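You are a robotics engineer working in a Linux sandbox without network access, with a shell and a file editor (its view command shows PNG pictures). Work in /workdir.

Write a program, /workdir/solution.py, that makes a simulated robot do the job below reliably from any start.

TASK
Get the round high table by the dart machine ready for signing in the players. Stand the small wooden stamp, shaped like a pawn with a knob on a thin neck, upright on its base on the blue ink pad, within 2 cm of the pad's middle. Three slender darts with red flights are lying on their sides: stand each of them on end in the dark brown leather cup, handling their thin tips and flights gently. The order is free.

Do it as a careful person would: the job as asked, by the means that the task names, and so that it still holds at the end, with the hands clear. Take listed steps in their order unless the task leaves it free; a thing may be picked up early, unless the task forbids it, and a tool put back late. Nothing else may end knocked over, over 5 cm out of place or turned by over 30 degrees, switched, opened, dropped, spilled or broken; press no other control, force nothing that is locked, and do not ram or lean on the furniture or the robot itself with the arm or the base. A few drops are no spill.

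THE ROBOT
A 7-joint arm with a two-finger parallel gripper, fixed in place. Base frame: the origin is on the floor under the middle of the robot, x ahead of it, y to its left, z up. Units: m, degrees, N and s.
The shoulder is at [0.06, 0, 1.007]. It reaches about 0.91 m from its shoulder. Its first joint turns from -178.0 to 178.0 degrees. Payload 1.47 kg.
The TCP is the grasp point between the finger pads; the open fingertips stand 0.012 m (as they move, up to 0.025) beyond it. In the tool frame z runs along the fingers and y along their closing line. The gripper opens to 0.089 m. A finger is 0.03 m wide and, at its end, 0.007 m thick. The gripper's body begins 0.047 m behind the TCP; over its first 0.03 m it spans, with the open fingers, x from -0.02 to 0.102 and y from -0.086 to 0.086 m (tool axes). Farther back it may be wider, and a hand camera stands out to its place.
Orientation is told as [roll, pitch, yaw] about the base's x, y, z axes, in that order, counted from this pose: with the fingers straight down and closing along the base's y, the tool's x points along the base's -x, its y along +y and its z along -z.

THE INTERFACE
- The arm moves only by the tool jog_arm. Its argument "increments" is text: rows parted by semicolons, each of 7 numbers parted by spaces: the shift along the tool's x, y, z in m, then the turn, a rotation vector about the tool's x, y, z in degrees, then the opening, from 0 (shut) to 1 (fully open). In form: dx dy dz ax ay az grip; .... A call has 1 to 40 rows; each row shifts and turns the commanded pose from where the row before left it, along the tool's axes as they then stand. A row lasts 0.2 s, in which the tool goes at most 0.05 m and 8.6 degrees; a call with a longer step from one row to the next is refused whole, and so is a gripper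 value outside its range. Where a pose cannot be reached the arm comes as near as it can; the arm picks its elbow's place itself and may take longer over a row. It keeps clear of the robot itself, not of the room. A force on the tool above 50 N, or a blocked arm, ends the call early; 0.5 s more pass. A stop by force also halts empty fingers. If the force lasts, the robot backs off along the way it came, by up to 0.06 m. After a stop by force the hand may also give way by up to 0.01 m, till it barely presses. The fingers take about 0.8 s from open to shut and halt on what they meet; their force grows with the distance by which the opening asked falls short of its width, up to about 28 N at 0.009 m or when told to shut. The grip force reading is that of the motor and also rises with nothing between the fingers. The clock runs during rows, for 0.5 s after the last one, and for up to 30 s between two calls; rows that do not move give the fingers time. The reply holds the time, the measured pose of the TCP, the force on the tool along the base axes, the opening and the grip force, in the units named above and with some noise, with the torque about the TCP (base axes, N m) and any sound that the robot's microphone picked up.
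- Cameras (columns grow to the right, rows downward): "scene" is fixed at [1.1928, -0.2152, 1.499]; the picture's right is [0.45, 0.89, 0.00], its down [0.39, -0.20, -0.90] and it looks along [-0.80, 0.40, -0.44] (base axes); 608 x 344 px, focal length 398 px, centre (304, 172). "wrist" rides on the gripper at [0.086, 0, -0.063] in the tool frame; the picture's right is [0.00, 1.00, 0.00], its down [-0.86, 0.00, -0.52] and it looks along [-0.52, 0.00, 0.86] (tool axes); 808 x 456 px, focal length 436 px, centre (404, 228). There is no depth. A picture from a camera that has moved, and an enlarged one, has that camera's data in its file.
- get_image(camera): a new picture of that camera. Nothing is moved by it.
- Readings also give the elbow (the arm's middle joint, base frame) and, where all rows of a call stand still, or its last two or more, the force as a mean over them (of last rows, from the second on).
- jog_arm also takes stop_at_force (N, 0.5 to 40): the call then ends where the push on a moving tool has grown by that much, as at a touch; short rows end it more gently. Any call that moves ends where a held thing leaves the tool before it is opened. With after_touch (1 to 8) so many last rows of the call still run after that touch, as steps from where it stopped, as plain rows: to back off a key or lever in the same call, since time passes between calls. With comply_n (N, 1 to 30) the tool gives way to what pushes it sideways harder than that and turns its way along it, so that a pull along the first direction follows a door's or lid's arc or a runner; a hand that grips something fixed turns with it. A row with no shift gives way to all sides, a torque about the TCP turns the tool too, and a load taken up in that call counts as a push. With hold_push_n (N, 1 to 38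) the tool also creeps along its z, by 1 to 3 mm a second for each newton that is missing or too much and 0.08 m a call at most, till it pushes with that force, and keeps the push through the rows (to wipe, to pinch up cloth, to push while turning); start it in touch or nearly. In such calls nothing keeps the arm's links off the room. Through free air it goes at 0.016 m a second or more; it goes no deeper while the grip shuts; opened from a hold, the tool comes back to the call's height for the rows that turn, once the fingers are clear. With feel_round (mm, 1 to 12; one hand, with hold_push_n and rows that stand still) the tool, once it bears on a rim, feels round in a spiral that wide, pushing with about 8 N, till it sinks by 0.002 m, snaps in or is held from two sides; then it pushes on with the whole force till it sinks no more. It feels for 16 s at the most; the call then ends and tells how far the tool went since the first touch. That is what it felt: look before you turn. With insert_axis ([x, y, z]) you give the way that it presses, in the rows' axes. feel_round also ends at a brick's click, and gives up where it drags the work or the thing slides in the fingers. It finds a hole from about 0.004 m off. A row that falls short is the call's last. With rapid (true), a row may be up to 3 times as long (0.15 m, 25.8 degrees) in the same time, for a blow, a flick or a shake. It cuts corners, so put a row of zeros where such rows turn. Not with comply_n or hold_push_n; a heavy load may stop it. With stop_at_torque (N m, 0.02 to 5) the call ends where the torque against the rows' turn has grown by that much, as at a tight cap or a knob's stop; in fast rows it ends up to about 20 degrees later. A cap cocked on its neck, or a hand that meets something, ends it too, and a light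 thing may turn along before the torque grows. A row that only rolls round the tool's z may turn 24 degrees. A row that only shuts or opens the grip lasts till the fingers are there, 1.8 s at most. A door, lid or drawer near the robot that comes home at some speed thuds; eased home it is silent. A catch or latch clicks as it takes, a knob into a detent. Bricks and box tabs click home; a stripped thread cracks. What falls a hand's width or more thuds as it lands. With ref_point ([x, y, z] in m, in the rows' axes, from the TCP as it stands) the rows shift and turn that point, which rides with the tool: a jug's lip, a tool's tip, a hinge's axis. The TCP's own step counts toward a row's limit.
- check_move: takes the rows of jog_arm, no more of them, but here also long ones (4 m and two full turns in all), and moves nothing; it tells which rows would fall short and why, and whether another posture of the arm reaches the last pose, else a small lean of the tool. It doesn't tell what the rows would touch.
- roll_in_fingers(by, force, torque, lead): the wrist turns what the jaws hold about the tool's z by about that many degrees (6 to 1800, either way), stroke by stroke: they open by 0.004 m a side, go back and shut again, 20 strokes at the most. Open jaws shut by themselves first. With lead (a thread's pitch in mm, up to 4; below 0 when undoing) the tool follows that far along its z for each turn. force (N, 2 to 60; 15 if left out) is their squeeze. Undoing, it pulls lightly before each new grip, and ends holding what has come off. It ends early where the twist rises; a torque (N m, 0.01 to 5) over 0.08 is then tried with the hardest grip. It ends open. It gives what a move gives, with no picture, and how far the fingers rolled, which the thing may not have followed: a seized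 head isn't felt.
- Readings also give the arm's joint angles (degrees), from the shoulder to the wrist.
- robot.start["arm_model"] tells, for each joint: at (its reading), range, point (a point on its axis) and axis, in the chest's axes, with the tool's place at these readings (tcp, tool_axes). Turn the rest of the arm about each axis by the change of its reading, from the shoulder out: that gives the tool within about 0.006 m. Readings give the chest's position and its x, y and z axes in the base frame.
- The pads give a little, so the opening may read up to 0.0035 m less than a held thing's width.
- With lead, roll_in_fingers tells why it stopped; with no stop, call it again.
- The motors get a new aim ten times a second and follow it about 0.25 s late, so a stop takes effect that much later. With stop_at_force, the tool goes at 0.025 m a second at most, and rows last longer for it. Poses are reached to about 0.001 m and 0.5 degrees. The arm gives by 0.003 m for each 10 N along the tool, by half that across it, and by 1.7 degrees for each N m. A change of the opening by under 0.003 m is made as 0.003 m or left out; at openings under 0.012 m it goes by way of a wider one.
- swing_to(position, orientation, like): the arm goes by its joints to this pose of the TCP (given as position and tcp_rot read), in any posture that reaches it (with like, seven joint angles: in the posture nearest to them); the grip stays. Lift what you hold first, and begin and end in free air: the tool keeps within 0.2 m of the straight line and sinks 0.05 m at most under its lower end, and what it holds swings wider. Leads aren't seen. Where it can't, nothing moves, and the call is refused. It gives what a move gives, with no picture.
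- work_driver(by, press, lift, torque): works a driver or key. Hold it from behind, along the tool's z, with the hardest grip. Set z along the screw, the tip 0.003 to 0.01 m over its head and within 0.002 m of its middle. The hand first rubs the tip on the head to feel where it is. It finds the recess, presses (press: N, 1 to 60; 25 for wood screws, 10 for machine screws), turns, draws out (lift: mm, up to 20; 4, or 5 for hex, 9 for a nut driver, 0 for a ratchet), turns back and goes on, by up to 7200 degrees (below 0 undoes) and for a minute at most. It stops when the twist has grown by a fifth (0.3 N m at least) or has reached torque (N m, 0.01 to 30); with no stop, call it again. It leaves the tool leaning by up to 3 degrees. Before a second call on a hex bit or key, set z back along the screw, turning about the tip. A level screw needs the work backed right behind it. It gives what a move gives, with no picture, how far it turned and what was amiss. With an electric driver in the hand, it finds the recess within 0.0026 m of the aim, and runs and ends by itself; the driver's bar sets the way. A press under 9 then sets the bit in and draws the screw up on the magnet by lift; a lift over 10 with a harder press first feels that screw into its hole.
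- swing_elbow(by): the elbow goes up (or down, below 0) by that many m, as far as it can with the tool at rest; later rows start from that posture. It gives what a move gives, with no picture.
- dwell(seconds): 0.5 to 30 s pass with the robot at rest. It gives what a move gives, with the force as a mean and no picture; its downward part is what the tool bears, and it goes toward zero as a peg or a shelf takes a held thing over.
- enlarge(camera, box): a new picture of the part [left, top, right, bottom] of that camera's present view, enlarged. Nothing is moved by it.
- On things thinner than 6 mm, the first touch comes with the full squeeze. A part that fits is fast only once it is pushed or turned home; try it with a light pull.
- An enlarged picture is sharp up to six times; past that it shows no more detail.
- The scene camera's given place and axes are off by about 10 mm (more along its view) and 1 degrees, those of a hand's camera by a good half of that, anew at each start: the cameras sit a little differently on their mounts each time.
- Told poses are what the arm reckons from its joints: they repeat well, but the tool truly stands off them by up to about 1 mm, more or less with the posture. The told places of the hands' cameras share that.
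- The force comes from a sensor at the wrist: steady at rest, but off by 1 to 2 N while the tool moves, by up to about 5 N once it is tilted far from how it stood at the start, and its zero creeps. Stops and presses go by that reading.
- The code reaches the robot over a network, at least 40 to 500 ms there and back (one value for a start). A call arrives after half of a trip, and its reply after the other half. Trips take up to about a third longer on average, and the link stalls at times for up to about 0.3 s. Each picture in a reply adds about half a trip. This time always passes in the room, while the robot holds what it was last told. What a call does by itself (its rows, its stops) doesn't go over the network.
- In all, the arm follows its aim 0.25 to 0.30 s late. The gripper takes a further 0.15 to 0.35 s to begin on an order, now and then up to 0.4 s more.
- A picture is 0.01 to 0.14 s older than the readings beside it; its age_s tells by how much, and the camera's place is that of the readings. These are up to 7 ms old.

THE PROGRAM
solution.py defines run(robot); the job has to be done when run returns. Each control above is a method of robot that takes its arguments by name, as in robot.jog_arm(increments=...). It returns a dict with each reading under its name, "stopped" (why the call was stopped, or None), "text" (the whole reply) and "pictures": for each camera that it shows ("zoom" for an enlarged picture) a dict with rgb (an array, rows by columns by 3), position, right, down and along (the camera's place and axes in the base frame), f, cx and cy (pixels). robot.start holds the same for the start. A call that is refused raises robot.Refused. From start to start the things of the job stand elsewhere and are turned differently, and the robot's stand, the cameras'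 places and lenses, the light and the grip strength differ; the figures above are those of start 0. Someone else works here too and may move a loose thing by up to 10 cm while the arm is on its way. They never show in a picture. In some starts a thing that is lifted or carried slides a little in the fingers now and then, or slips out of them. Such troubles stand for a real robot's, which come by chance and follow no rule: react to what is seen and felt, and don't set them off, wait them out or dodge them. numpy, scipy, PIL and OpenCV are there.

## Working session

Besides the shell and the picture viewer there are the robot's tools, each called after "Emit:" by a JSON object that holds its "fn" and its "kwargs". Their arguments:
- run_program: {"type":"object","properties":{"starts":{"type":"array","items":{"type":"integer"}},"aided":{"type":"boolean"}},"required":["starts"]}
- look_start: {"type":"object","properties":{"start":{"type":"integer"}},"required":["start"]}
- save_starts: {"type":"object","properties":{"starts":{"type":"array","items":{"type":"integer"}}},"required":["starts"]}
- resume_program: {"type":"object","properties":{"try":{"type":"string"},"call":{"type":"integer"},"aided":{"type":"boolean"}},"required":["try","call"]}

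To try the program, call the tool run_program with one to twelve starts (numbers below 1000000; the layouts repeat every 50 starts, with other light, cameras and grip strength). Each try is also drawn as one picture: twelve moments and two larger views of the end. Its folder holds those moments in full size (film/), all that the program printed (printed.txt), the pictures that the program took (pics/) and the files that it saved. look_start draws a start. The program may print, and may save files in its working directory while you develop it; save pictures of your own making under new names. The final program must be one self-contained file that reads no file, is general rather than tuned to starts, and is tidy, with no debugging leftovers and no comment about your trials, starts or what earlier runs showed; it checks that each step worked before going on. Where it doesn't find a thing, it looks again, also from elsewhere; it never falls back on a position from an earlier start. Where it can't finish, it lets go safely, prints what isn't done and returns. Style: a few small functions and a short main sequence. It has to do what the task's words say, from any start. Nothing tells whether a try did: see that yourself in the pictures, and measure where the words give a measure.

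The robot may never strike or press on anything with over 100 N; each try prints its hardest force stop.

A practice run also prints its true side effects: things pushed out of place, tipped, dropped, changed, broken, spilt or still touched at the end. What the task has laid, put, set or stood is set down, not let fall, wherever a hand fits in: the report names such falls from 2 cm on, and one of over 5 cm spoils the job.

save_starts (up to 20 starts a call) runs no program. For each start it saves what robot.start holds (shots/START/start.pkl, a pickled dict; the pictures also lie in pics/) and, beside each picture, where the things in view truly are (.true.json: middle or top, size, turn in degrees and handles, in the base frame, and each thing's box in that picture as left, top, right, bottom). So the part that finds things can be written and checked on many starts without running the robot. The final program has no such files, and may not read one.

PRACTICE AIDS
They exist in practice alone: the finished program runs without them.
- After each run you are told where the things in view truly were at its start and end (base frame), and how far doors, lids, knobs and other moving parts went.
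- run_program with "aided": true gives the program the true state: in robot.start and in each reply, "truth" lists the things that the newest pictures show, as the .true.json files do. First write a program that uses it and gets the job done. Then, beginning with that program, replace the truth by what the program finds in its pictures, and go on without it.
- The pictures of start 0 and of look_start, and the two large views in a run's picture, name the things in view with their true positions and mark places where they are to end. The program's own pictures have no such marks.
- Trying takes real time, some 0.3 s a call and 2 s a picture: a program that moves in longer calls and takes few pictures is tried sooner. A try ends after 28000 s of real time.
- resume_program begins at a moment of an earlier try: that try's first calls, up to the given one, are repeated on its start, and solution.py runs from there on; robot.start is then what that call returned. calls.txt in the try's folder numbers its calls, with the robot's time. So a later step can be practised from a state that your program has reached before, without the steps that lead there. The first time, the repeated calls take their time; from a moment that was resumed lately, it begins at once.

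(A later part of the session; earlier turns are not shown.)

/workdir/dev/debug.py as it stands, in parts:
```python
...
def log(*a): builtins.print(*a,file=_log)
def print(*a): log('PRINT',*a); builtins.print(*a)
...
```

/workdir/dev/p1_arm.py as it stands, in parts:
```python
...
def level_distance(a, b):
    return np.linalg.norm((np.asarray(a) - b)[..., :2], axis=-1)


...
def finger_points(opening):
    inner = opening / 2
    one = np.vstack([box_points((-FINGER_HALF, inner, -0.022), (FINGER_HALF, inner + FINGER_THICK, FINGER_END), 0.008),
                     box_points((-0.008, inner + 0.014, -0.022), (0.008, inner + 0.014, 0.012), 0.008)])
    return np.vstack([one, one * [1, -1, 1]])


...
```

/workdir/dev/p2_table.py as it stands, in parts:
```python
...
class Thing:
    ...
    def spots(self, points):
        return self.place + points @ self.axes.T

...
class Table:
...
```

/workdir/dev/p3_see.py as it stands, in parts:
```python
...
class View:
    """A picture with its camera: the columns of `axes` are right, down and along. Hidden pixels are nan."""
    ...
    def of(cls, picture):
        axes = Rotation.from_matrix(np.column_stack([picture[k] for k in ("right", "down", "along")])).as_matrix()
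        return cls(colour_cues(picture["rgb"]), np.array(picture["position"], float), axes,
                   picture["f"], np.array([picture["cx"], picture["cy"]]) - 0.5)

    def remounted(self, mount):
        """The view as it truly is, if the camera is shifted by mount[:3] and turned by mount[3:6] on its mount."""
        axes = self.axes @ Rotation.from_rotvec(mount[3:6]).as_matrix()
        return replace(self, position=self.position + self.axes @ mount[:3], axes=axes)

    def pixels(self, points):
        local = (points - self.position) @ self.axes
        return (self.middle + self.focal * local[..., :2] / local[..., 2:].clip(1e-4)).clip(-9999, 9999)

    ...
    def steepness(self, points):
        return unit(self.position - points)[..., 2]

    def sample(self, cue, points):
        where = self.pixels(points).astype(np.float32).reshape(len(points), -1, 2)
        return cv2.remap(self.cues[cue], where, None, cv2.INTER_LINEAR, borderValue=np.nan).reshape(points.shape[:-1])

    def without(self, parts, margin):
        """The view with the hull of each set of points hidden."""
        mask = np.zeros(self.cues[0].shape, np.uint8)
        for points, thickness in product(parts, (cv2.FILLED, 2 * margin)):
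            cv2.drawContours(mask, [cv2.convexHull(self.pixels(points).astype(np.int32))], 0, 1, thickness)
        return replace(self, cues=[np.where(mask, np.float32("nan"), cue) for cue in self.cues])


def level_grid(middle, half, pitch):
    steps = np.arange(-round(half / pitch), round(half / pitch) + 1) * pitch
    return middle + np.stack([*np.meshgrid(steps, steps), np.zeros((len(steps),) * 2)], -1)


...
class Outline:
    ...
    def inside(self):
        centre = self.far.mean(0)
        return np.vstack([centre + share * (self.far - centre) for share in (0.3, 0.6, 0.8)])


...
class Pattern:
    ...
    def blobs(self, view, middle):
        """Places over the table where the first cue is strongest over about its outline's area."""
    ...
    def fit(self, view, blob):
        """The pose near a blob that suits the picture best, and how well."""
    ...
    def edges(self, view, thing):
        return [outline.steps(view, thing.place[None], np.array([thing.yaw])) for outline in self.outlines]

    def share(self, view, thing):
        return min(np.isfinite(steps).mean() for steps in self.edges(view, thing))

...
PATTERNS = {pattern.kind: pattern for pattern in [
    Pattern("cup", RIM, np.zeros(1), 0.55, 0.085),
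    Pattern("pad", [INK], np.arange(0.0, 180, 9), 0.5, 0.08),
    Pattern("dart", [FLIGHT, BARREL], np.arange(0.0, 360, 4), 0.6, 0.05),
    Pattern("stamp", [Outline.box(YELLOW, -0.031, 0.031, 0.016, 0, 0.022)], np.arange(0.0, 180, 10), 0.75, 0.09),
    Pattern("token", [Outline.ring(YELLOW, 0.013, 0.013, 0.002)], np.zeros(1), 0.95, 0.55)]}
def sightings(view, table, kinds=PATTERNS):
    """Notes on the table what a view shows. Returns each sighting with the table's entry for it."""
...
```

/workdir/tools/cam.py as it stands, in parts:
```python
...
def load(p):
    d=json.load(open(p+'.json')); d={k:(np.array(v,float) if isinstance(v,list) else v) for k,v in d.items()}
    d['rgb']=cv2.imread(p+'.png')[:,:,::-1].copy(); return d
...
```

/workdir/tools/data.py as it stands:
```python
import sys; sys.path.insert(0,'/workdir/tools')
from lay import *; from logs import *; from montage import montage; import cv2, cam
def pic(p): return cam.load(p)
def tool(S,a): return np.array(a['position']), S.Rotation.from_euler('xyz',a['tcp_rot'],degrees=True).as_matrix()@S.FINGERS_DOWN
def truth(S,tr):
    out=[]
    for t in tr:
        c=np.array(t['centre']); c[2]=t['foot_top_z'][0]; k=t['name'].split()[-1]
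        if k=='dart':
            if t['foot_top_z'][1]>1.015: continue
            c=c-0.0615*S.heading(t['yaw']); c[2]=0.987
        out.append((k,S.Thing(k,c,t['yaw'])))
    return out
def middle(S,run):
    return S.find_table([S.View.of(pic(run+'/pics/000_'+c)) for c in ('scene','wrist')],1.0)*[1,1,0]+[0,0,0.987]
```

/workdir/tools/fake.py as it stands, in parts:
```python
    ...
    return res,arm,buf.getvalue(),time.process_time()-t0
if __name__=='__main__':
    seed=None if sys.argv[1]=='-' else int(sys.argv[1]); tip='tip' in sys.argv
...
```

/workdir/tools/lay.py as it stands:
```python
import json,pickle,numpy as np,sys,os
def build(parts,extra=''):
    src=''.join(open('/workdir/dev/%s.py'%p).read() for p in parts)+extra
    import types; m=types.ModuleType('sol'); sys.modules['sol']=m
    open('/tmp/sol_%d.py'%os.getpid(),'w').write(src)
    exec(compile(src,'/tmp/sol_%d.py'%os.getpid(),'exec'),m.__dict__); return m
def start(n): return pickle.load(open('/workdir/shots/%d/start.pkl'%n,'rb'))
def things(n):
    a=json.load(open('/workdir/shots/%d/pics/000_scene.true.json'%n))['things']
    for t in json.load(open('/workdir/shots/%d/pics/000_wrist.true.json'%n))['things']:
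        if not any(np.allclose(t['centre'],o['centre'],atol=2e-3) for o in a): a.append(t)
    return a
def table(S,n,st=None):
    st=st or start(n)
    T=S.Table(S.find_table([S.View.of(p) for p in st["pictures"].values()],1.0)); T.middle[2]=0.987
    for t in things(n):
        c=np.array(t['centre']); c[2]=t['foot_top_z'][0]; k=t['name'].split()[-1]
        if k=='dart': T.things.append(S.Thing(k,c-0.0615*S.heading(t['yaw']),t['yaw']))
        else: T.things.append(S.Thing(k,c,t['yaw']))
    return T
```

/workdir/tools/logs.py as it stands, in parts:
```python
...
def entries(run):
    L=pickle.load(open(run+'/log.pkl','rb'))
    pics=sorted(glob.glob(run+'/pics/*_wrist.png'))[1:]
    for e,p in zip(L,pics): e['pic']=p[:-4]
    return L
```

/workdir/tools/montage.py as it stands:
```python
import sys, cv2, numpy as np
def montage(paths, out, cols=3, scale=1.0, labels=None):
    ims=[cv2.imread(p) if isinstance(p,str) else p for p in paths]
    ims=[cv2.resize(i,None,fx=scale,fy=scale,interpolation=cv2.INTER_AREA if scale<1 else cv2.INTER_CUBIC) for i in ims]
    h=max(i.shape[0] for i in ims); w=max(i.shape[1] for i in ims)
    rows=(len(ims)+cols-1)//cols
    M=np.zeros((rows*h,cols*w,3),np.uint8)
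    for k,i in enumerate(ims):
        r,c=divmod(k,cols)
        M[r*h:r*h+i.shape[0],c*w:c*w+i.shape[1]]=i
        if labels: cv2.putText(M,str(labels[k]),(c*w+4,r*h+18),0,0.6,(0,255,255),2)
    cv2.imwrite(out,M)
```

View /workdir/view/m.png

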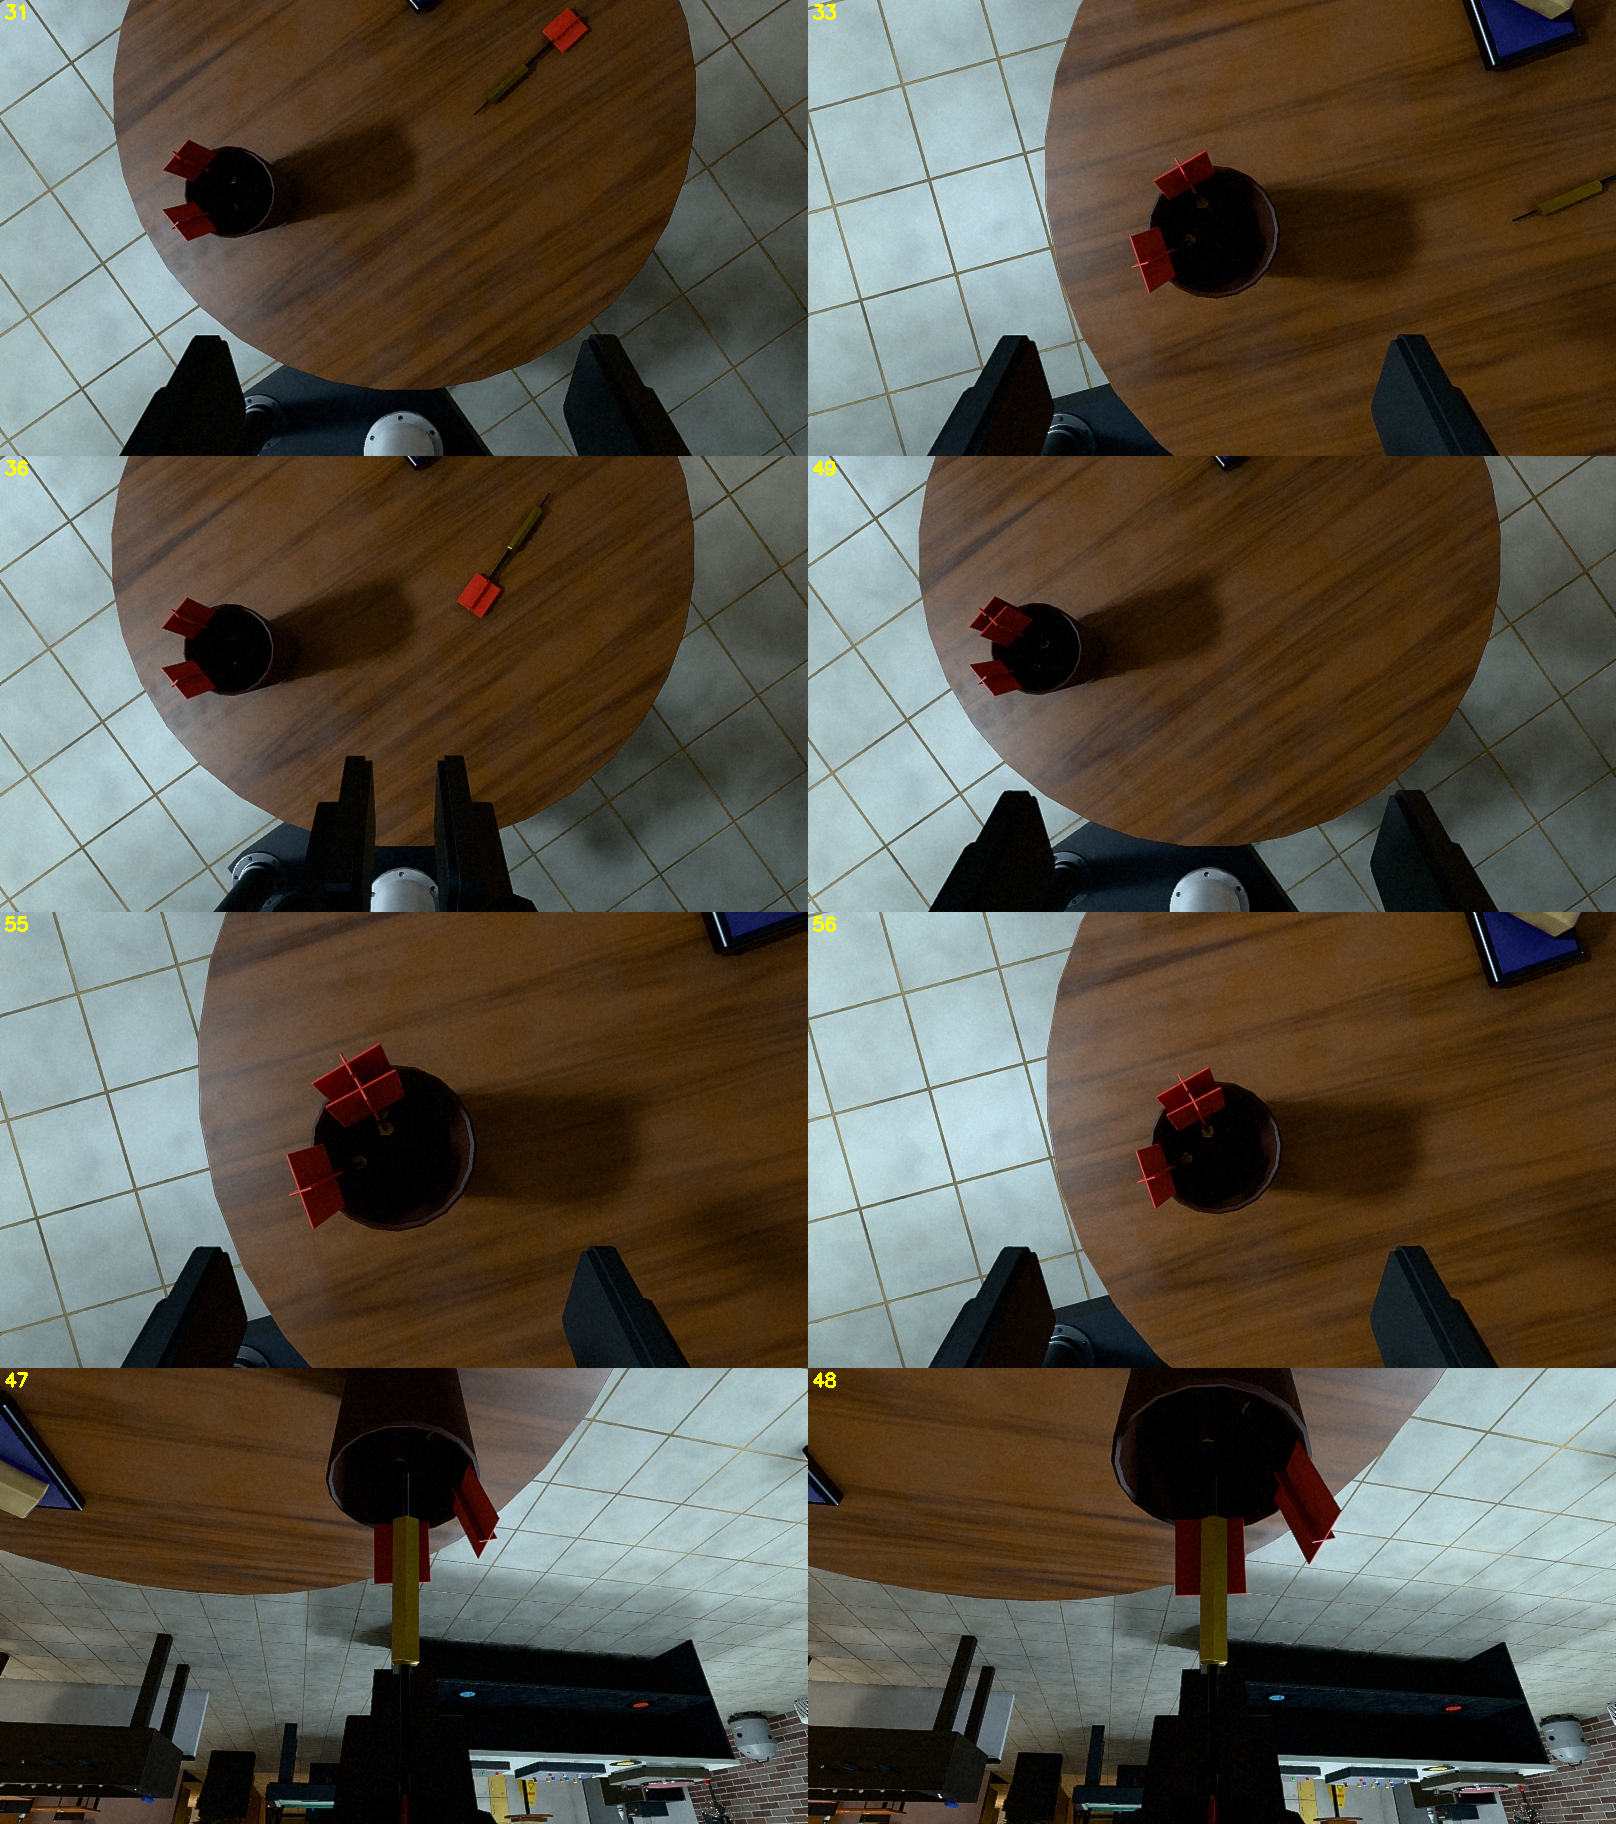

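```bash
cd /workdir && cat tools/t_cup.py tools/t_stats.py tools/cam.py; ls /tmp/truemounts.pkl; cp /tmp/truemounts.pkl tools/ ; python3 -c "
import pickle; d=pickle.load(open('/tmp/truemounts.pkl','rb')); print(d)"
```

```text
import sys,time; sys.path.insert(0,'/workdir/tools')
from data import *
import glob,pickle,warnings; warnings.simplefilter('ignore')
from itertools import product
S=build(['p1_arm','p2_table','p3_see'])
M=pickle.load(open('/tmp/truemounts.pkl','rb'))
cases=[]
for run in sorted(M):
    L=entries(run); mount,h=M[run]
    for n,e in enumerate(L):
        for k,t in truth(S,e['reading']['truth']):
            if k!='cup': continue
            v=S.View.of(pic(e['pic'])).remounted(mount); p,r=tool(S,e['arm'])
            for half in np.split(S.finger_points(e['arm']['opening']),2): v.hide(p+np.vstack([half,half-[0,0,0.02]])@r.T,12)
            if e['load'] is not None: v.hide(p+(e['load'][:,None]+S.box_points([-.006]*3,[.006]*3)).reshape(-1,3)@r.T,12)
            v.cues=[None,None,None,v.cues[3]]
            if np.isfinite(S.PATTERNS['cup'].outlines[0].steps(v,t.place[None],np.zeros(1))).mean()>0.55: cases.append((run[-2:]+e['tag']+str(n),v,t))
N=S.heading(np.arange(0,360,8.))
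def steps(v,places,r,z,offs,clip):
    P=places[:,None,None]+z*S.UP+N[:,None]*(r+offs)[:,None]
    return v.sample(3,P).clip(0,clip)@-np.sign(offs)/(len(offs)/2)
def near(v,places): return ((v.position-places[:,None]-0.0375*N)*N).sum(-1)>0
W=np.array([-.003,-.001,.001,.003]); F=np.array([-.0012,.0012])
def comp(s,k): return np.nan_to_num(np.tanh(s/k)).mean(1)
variants={}
for nm,offs in (('W',W),('F',F)):
  for k in (9,0.3,0.12):
    variants['both%s%.2f'%(nm,k)]=lambda v,p,offs=offs,k=k: comp(steps(v,p,.0375,.09,offs,1),k)+comp(steps(v,p,.034,.09,offs,1),k)
    variants['outer%s%.2f'%(nm,k)]=lambda v,p,offs=offs,k=k: comp(steps(v,p,.0375,.09,offs,1),k)
    variants['mixed%s%.2f'%(nm,k)]=lambda v,p,offs=offs,k=k: comp(np.where(near(v,p),steps(v,p,.034,.09,offs,1),steps(v,p,.0375,.09,offs,1)),k)
    variants['mix2%s%.2f'%(nm,k)]=lambda v,p,offs=offs,k=k: comp(np.where(near(v,p),steps(v,p,.034,.09,offs,1),steps(v,p,.0375,.09,offs,1)),k)+comp(steps(v,p,.034,.09,offs,1),k)
G=np.array([(x,y,0) for x,y in product(np.arange(-.008,.0081,.0005),repeat=2)])
print(len(cases))
for nm,f in variants.items():
    E=np.array([1000*np.linalg.norm(G[f(v,t.place+G).argmax()]) for _,v,t in cases]); top=np.array(['cup' in c[0] for c in cases]); 
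    print(nm.ljust(14),np.percentile(E,[50,90,100]).round(1),'top',np.percentile(E[top],[50,90,100]).round(1),[cases[i][0] for i in np.argsort(-E)[:3]])
# radial profile
for kind in ('cup',):
    rr=np.arange(.028,.046,.001); prof=np.array([np.nanmean(v.sample(3,t.place+.09*S.UP+N[:,None]*rr[:,None]),0) for nme,v,t in cases if kind in nme]); print(np.c_[rr*1000,np.nanmean(prof,0)].round(2).T)
import pickle,numpy as np,warnings,sys,cv2; warnings.simplefilter('ignore')
sys.path.insert(0,'/workdir/tools'); from montage import montage
rows=pickle.load(open('/tmp/rows.pkl','rb'))
ims=[];labs=[]
for i,(lab,fn) in enumerate((('mean',np.nanmean),('median',np.nanmedian),('p65',lambda s:np.nanpercentile(s,65)))):
    for j,name in enumerate(('cup','pad','dart','stamp','token')):
        R=[r for r in rows if r['name']==name]; im=np.full((350,340,3),30,np.uint8)
        for k in range(11): cv2.line(im,(20+k*30,30),(20+k*30,330),(70,70,70) if k%5 else (130,130,130)); cv2.line(im,(20,330-k*30),(320,330-k*30),(70,70,70) if k%5 else (130,130,130))
        for r in R:
            x=min(map(fn,r['st'])); y=min(map(np.nanmean,r['ins']))
            if not np.isfinite(y): continue
            c=(0,255,0) if r['d']<0.008 and r['a']<20 else (0,0,255) if r['d']>0.025 else (0,255,255)
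            cv2.circle(im,(int(20+300*x),int(330-300*y)),2,c,-1)
        ims.append(im); labs.append(name+' '+lab)
montage(ims,'/tmp/m.png',5,1.0,labs)
import json, cv2, numpy as np
def load(p):
    d=json.load(open(p+'.json')); d={k:(np.array(v,float) if isinstance(v,list) else v) for k,v in d.items()}
    d['rgb']=cv2.imread(p+'.png')[:,:,::-1].copy(); return d
def hit(c,u,v,z):
    r=c['along']+c['right']*(u-c['cx'])/c['f']+c['down']*(v-c['cy'])/c['f']
    return c['position']+r*(z-c['position'][2])/r[2]
def proj(c,P):
    d=np.asarray(P,float)-c['position']; w=d@c['along']
    return np.stack([c['cx']+c['f']*(d@c['right'])/w,c['cy']+c['f']*(d@c['down'])/w],-1)
/tmp/truemounts.pkl
{'runs/007_start0': (array([ 0.00380337, -0.00027273,  0.00610086, -0.00410248,  0.00514007,
        0.00023544]), 0.987), 'runs/007_start1': (array([ 2.42003652e-03, -3.98221007e-05,  4.68065660e-03, -3.65045009e-03,
        5.06374453e-03, -8.55795750e-03]), 0.987), 'runs/007_start10': (array([-0.00403839,  0.00267332, -0.01314989,  0.00612546,  0.00201886,
        0.00341598]), 0.987), 'runs/007_start32': (array([-0.00184652, -0.00019726, -0.00319009,  0.00128237, -0.00346276,
        0.00643821]), 0.987), 'runs/008_start11': (array([-0.00334241, -0.00364305, -0.00272563,  0.00390512,  0.00497591,
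       -0.00504775]), 0.987), 'runs/008_start13': (array([ 0.00195567,  0.00627564,  0.01069298,  0.00625322, -0.0151914 ,
       -0.00246221]), 0.987), 'runs/008_start14': (array([-0.00157629, -0.00499704, -0.00730367, -0.01341624,  0.00388075,
        0.00297366]), 0.987), 'runs/008_start17': (array([ 0.00239693, -0.00063655,  0.01222906, -0.00723536, -0.00020355,
        0.00189868]), 0.987), 'runs/008_start2': (array([-0.00243375,  0.00180808, -0.00137011, -0.00011561,  0.00978286,
        0.00388251]), 0.987), 'runs/008_start21': (array([-0.00200775, -0.00652155,  0.00120682,  0.01218189,  0.00661369,
        0.00094624]), 0.987), 'runs/008_start26': (array([ 0.00115032,  0.0029561 ,  0.01439223, -0.00101721,  0.0018062 ,
       -0.00540048]), 0.987), 'runs/008_start28': (array([-0.00420647,  0.00577642,  0.00384316, -0.01002297,  0.00054475,
        0.00332467]), 0.987), 'runs/008_start31': (array([-0.0005655 ,  0.00894477,  0.00677798,  0.01555351, -0.01054103,
        0.00086977]), 0.987), 'runs/008_start37': (array([ 0.0060907 ,  0.00155199,  0.00457938,  0.00307773, -0.00563687,
        0.00268032]), 0.987), 'runs/008_start6': (array([0.00123226, 0.00023154, 0.00297447, 0.01773334, 0.00708845,
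       0.00095121]), 0.987), 'runs/008_start8': (array([ 0.00025253, -0.00063384,  0.01117307, -0.00813726, -0.01338299,
       -0.00366218]), 0.987)}
```

```bash
cd /workdir && cat > tools/cases.py <<'E'
import sys,time; sys.path.insert(0,'/workdir/tools')
from data import *
import glob,pickle,warnings; warnings.simplefilter('ignore')
M=pickle.load(open('/workdir/tools/truemounts.pkl','rb'))
def views(S,runs=None,pre=None):
    for run in runs or sorted(glob.glob('runs/00[789]*')+glob.glob('runs/0[1-9]*')):
        if not os.path.exists(run+'/log.pkl'): continue
        L=entries(run)
        if not L or L[0]['reading'].get('truth') is None: continue
        mount=M[run][0] if run in M else L[-1]['mount']
        mid=middle(S,run)
        for n,e in enumerate(L):
            if 'pic' not in e or (pre and not pre(run,n,e)): continue
            p=pic(e['pic']); v=S.View.of(p).remounted(mount); pos,r=tool(S,e['arm'])
            fingers=[pos+np.vstack([h,h-[0,0,0.02]])@r.T for h in np.split(S.finger_points(e['arm']['opening']),2)]
            yield run,n,e,p,v.without(fingers,12),truth(S,e['reading']['truth']),mid
E
cat > tools/t_cup2.py <<'E'
from cases import *
from itertools import product
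S=build(['p1_arm','p2_table','p3_see'])
out=[]
def pre(run,n,e): return any('cup' in t['name'] for t in e['reading']['truth'])
for run,n,e,p,v,tr,mid in views(S,pre=pre):
    t=[t for k,t in tr if k=='cup'][0]; top=t.place+0.09*S.UP
    d=np.linalg.norm(v.position-top); st=v.steepness(top)
    px=v.pixels(top)
    if st<0.6 or not (40<px[0]<768 and 40<px[1]<416): continue
    nfl=sum('dart' in x['name'] and x['foot_top_z'][1]>1.08 and S.level_distance(np.array(x['centre']),t.place)<0.04 for x in e['reading']['truth'])
    g=S.level_grid(top,0.052,0.0005); w=v.pixels(g).astype(np.float32)
    rgb=cv2.remap(p['rgb'],w,None,cv2.INTER_LINEAR)
    out.append(dict(name=run[5:]+':'+str(n),d=d,st=st,nfl=nfl,load=e['load'] is not None,rgb=rgb,dark=v.sample(3,g).astype(np.float16),cam=v.position-top))
pickle.dump(out,open('/tmp/cups.pkl','wb')); print(len(out))
E
time python3 tools/t_cup2.py && python3 - <<'E'
import sys; sys.path.insert(0,'tools')
import pickle,numpy as np,cv2
from montage import montage
C=pickle.load(open('/tmp/cups.pkl','rb'))
T=[c for c in C if c['d']<0.26 and c['st']>0.95 and c['nfl']>=2]
print(len(T))
T=T[::max(1,len(T)//28)][:28]
ims=[]
for c in T:
    im=(255*(c['rgb'][:,:,::-1]/255.)**0.6).astype(np.uint8).copy(); ims.append(im)
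montage(ims,'view/m.png',7,1.0,[c['name'][4:].replace('start','') for c in T])
E
```

```text
133
17
real	0m11.164s
user	0m10.390s
sys	0m0.541s
```

View /workdir/view/m.png

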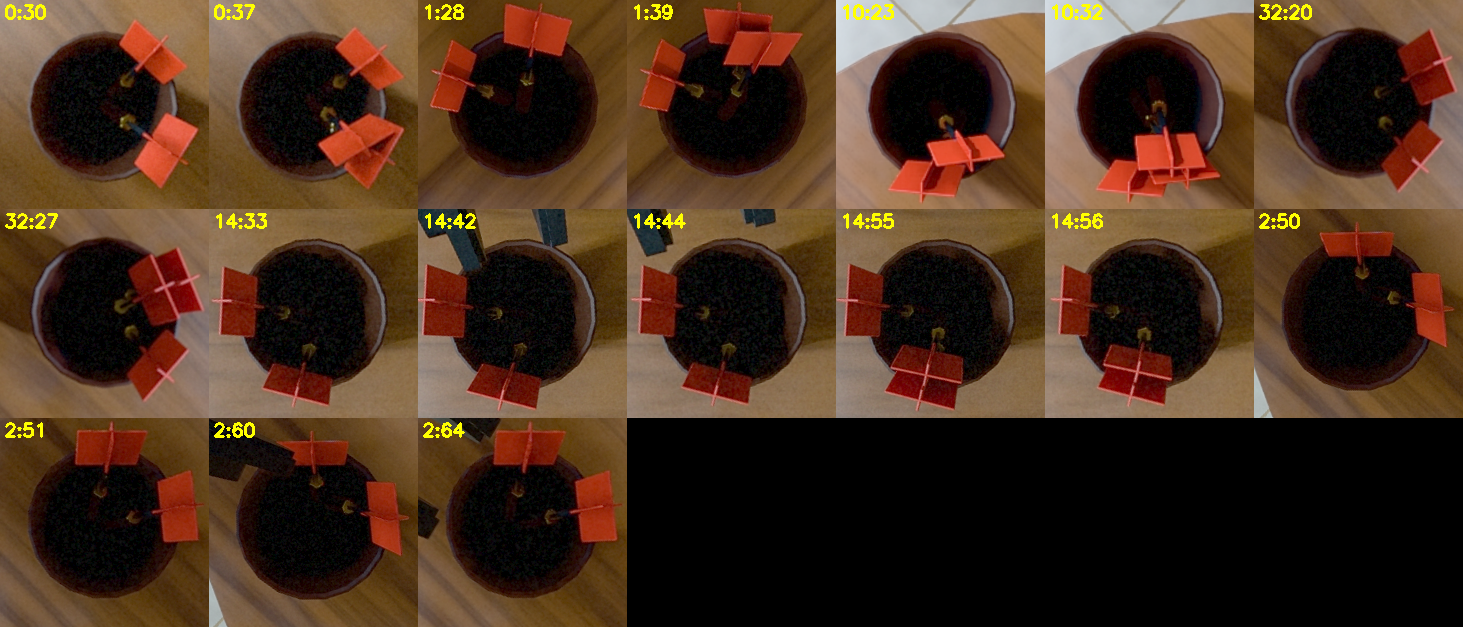

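```bash
cd /workdir && cat > tools/t_cup3.py <<'E'
from cases import *
from itertools import product
from dataclasses import replace
S=build(['p1_arm','p2_table','p3_see'])
def pre(run,n,e): return any('cup' in t['name'] for t in e['reading']['truth'])
def cue(rgb,kind):
    red, green, blue = cv2.split(cv2.GaussianBlur(np.array(rgb, np.float32), (0, 0), 0.7))
    wood = (red > 1.25 * green) & (green > 1.25 * blue) & (red < 2.5 * green) & (red > 30)
    a,b,c,k,e=kind
    y=(a*red+b*green-c*blue).clip(0)
    lv=np.median(y[wood])
    return (np.log(lv*(1+e)/(y+e*lv))/k).clip(0,1).astype(np.float32)
V={'old':None,'rg.5':(.5,.5,.5,2.2,.04),'rg.8':(.5,.5,.8,2.2,.05),'g.5':(0,1,.5,2.2,.06),'g.8':(0,1,.8,2.0,.1),'g.8b':(0,1,.8,1.4,.2),'g1':(0,1,1,1.4,.2),'rg.8b':(.3,.7,.8,1.6,.15),'g0':(0,1,0,2.2,.05)}
R={k:[] for k in V}; names=[]
P=S.PATTERNS['cup']
for run,n,e,p,v,tr,mid in views(S,pre=pre):
    t=[t for k,t in tr if k=='cup'][0]; top=t.place+0.09*S.UP
    d=np.linalg.norm(v.position-top); st=v.steepness(top)
    if st<0.6 or P.share(v,t)<0.5: continue
    names.append((run[7:]+':'+str(n),d<0.26 and st>0.95,e['load'] is not None))
    nan=np.isnan(v.cues[3])
    for k,kind in V.items():
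        w=v if kind is None else replace(v,cues=[0,0,0,np.where(nan,np.float32('nan'),cue(p['rgb'],kind))])
        bl=P.blobs(w,mid); bl=[b for b in bl if S.level_distance(b,top)<0.03]
        if not bl: R[k].append((99,0)); continue
        th=P.fit(w,bl[0])[1]
        ins=[w.sample(3,th.spots(o.inside())) for o in P.outlines]
        q=min(np.nanmedian(s)*np.nanmean(i) for s,i in zip(P.edges(w,th),ins))
        R[k].append((1000*S.level_distance(th.place,t.place),q))
top=np.array([n[1] for n in names]); ld=np.array([n[2] for n in names])
for k,r in R.items():
    E,Q=np.array(r).T
    print(k.ljust(7),np.percentile(E,[50,90,100]).round(1),'top',np.percentile(E[top],[50,90,100]).round(1),'load',np.percentile(E[ld],[50,90,100]).round(1),'Q',np.percentile(Q,[0,5,20,50]).round(2),[names[i][0] for i in np.argsort(-E)[:3]])
E
time python3 tools/t_cup3.py
```

```text
old     [ 1.4  3.  99. ] top [1.3 3.  3.9] load [1.7 3.1 3.6] Q [0.   0.13 0.26 0.36] ['9_start2:65', '8_start6:0', '7_start0:18']
rg.5    [ 1.4  3.1 99. ] top [1.3 3.2 3.6] load [1.6 3.1 4.3] Q [0.   0.17 0.24 0.32] ['9_start2:65', '8_start6:0', '7_start0:18']
rg.8    [ 1.3  3.  11.6] top [1.  3.3 4.4] load [1.7 3.5 5.5] Q [0.04 0.12 0.2  0.28] ['9_start2:65', '9_start2:68', '9_start2:67']
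g.5     [ 1.8  3.9 99. ] top [1.5 3.6 4.7] load [ 2.   4.5 11. ] Q [0.   0.1  0.18 0.3 ] ['9_start2:65', '8_start6:0', '9_start2:25']
g.8     [ 1.5  3.9 99. ] top [0.9 2.5 4.7] load [ 2.2  4.8 13. ] Q [0.   0.07 0.15 0.23] ['9_start2:65', '8_start28:0', '7_start32:25']
g.8b    [ 1.7 10.4 99. ] top [1.1 4.1 5. ] load [ 2.6 11.5 20. ] Q [0.   0.01 0.07 0.18] ['9_start2:65', '8_start6:0', '9_start2:67']
g1      [ 4.7 99.  99. ] top [ 1.9 99.  99. ] load [ 4.7 99.  99. ] Q [0.   0.   0.   0.07] ['7_start1:33', '7_start10:0', '7_start1:40']
rg.8b   [ 1.3  3.7 99. ] top [1.  2.2 4.4] load [ 1.8  5.1 11.6] Q [0.   0.07 0.16 0.23] ['9_start2:65', '8_start6:0', '7_start32:25']
g0      [ 1.9  3.7 99. ] top [2.2 3.5 5. ] load [2.  3.2 4.6] Q [0.   0.12 0.19 0.31] ['9_start2:25', '9_start2:65', '8_start6:0']
real	0m30.247s
user	0m29.995s
sys	0m0.431s
```

```bash
cd /workdir && cat > tools/t_st.py <<'E'
from cases import *
S=build(['p1_arm','p2_table','p3_see'])
def pre(run,n,e): return any('stamp' in t['name'] for t in e['reading']['truth'])
ims=[];labs=[]
for run,n,e,p,v,tr,mid in views(S,pre=pre):
    t=[t for k,t in tr if k=='stamp'][0]; c=t.place+0.03*S.UP
    d=np.linalg.norm(v.position-c); px=v.pixels(c)
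    if d>0.30 or not (60<px[0]<748 and 60<px[1]<396) or e['load'] is not None: continue
    h=0.06*v.focal/d; im=cv2.getRectSubPix(p['rgb'][:,:,::-1].copy(),(int(2*h),int(2*h)),tuple(map(float,px)))
    ims.append(cv2.resize(im,(200,200),interpolation=cv2.INTER_CUBIC)); labs.append(run[7:].replace('_start','/')+':'+str(n))
print(len(ims)); k=max(1,len(ims)//40)
montage(ims[::k][:40],'view/m.png',8,1.0,labs[::k][:40])
E
python3 tools/t_st.py
```

```text
60
```

View /workdir/view/m.png

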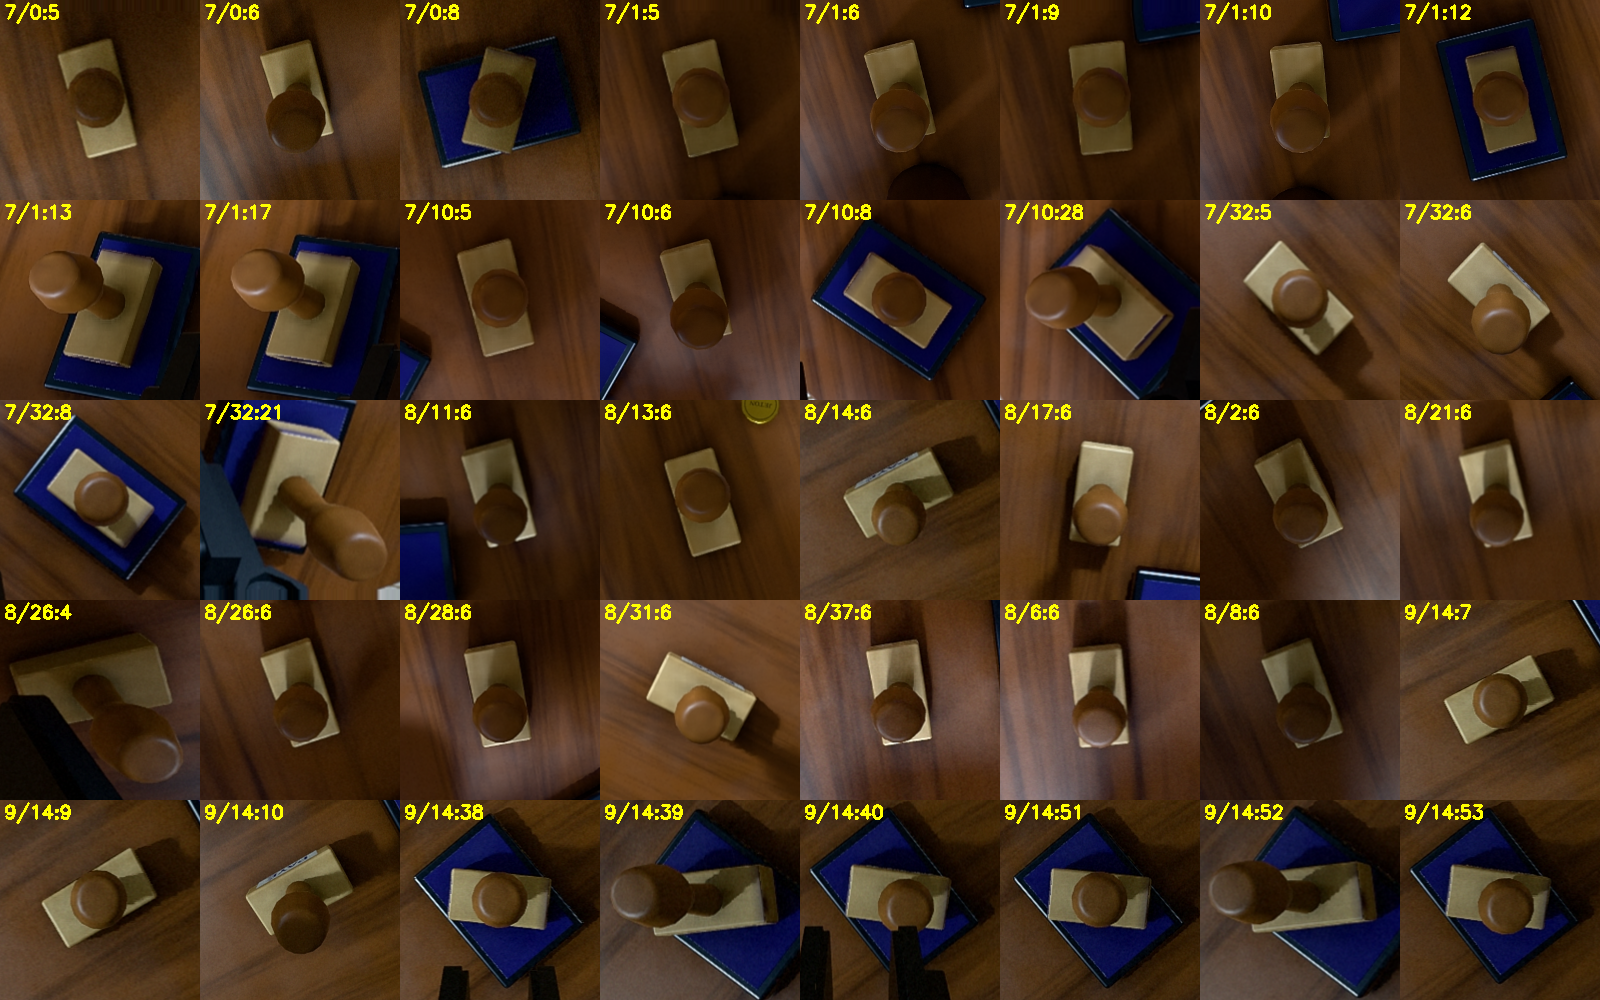

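```bash
cd /workdir && cat > tools/t_reg.py <<'E'
from cases import *
from collections import defaultdict
from multiprocessing import Pool
S=build(['p1_arm','p2_table','p3_see'])
def one(run):
    out=[]
    for run,n,e,p,v,tr,mid in views(S,[run]):
        T=S.Table(mid,[S.replace(t,doubt=0.01) for k,t in tr if k=='pad'])
        if not T.things:
            L=entries(run); T.things=[S.replace(t,doubt=0.01) for x in L for k,t in truth(S,x['reading']['truth']) if k=='pad'][:1]
        load=e['load'] is not None
        kinds=list(S.PATTERNS) if not load else ['pad'] if len(e['load'])>9 else ['cup']
        seen=[s for s,_ in S.sightings(v,T,kinds)]
        c=lambda t:t.spots(S.PATTERNS[t.kind].centre)
        name=run[6:].replace('_start','/')+':'+str(n)
        for s in seen:
            ts=[t for k,t in tr if k==s.kind]; err=min([1000*S.level_distance(c(t),c(s)) for t in ts]+[999])
            out.append(('seen',s.kind,name,err,s.doubt,e['pic']))
        for k,t in tr:
            if k not in kinds: continue
            P=S.PATTERNS[k]; sh=P.share(v,t); st=v.steepness(c(t)); d=np.linalg.norm(v.position-c(t))/(st*sh+1e-3)**2
            if sh>0.9 and d<0.9 and st>0.6 and not any(s.kind==k and S.level_distance(c(s),c(t))<0.012 for s in seen): out.append(('miss',k,name,0,d,e['pic']))
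    return out
if __name__=='__main__':
    runs=sorted(r for a in (sys.argv[1:] or ['00[789]','0[1-9]']) for r in glob.glob('runs/'+a+'*'))
    R=sum(Pool(2).map(one,runs,1),[]); pickle.dump(R,open('/tmp/reg.pkl','wb'))
    for k in S.PATTERNS:
        E=np.array([r[3] for r in R if r[:2]==('seen',k)])
        print(k,len(E),np.percentile(E,[50,90,99]).round(1),'BAD',[(r[2],round(r[3]),round(r[4],2)) for r in R if r[:2]==('seen',k) and r[3]>6],'MISS',[(r[2],round(r[4],2)) for r in R if r[:2]==('miss',k)])
E
time python3 tools/t_reg.py
```

```text
cup 115 [  1.4   3.1 136.5] BAD [('09/2:16', 36, np.float64(0.74)), ('09/2:44', 153, np.float64(0.98)), ('09/2:69', 153, np.float64(0.98))] MISS []
pad 133 [1.3 2.3 4.6] BAD [('07/10:32', 7, np.float64(0.66))] MISS []
dart 345 [1.1 2.6 4. ] BAD [] MISS [('07/10:11', np.float64(0.53)), ('07/32:16', np.float64(0.88)), ('09/2:59', np.float64(0.74))]
stamp 126 [  2.    6.8 147.6] BAD [('07/0:1', 283, np.float64(0.54)), ('07/0:38', 8, np.float64(0.59)), ('07/10:26', 190, np.float64(0.28)), ('08/26:2', 20, np.float64(0.3)), ('08/28:0', 14, np.float64(0.51)), ('09/14:41', 12, np.float64(0.46)), ('09/14:45', 7, np.float64(0.77)), ('09/2:11', 8, np.float64(0.64)), ('09/2:21', 10, np.float64(0.45)), ('09/2:25', 8, np.float64(0.55)), ('09/2:26', 7, np.float64(0.77)), ('09/2:37', 6, np.float64(0.35)), ('09/2:44', 7, np.float64(0.55)), ('09/2:54', 8, np.float64(0.55)), ('09/2:69', 7, np.float64(0.55))] MISS [('07/32:23', np.float64(0.57)), ('07/32:28', np.float64(0.52)), ('08/17:3', np.float64(0.57)), ('08/28:0', np.float64(0.54)), ('09/14:41', np.float64(0.46)), ('09/2:28', np.float64(0.86)), ('09/2:32', np.float64(0.54))]
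token 101 [1. 2. 5.] BAD [('08/11:3', 92, np.float64(0.46))] MISS [('07/0:18', np.float64(0.71)), ('07/1:1', np.float64(0.54)), ('07/1:3', np.float64(0.54)), ('07/1:8', np.float64(0.55)), ('07/1:13', np.float64(0.52)), ('08/11:1', np.float64(0.55)), ('08/11:3', np.float64(0.89))]
real	1m0.356s
user	1m53.701s
sys	0m3.057s
```

```bash
cd /workdir && cat > tools/show.py <<'E'
from cases import *
S=build(['p1_arm','p2_table','p3_see'])
ims=[]
def draw(im,v,t,col):
    for o in S.PATTERNS[t.kind].outlines:
        for q in v.pixels(t.spots(o.far)): cv2.circle(im,tuple(np.round(q).astype(int)),1,col,-1)
for a in sys.argv[1:]:
    r,n=a.split(':'); r='runs/0'+r.replace('/','_start')
    for run,n,e,p,v,tr,mid in views(S,[r],lambda _,k,e:k==int(n)):
        L=entries(run); T=S.Table(mid,[S.replace(t,doubt=0.01) for x in L for k,t in truth(S,x['reading']['truth']) if k=='pad'][:1])
        im=(255*(p['rgb'][:,:,::-1]/255.)**0.8).astype(np.uint8).copy()
        for s,_ in S.sightings(v,T): draw(im,v,s,(0,255,0))
        ims.append(im)
montage(ims,'view/m.png',2 if len(ims)<7 else 3,1.0 if len(ims)<7 else 0.75,sys.argv[1:])
E
python3 tools/show.py 09/2:16 09/2:44 07/0:1 07/10:26 08/26:2 08/28:0 09/14:41 09/2:21 08/11:3 07/32:23 08/17:3 09/2:32 07/10:11 09/2:59 09/2:6
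```

```text
(no output)
```

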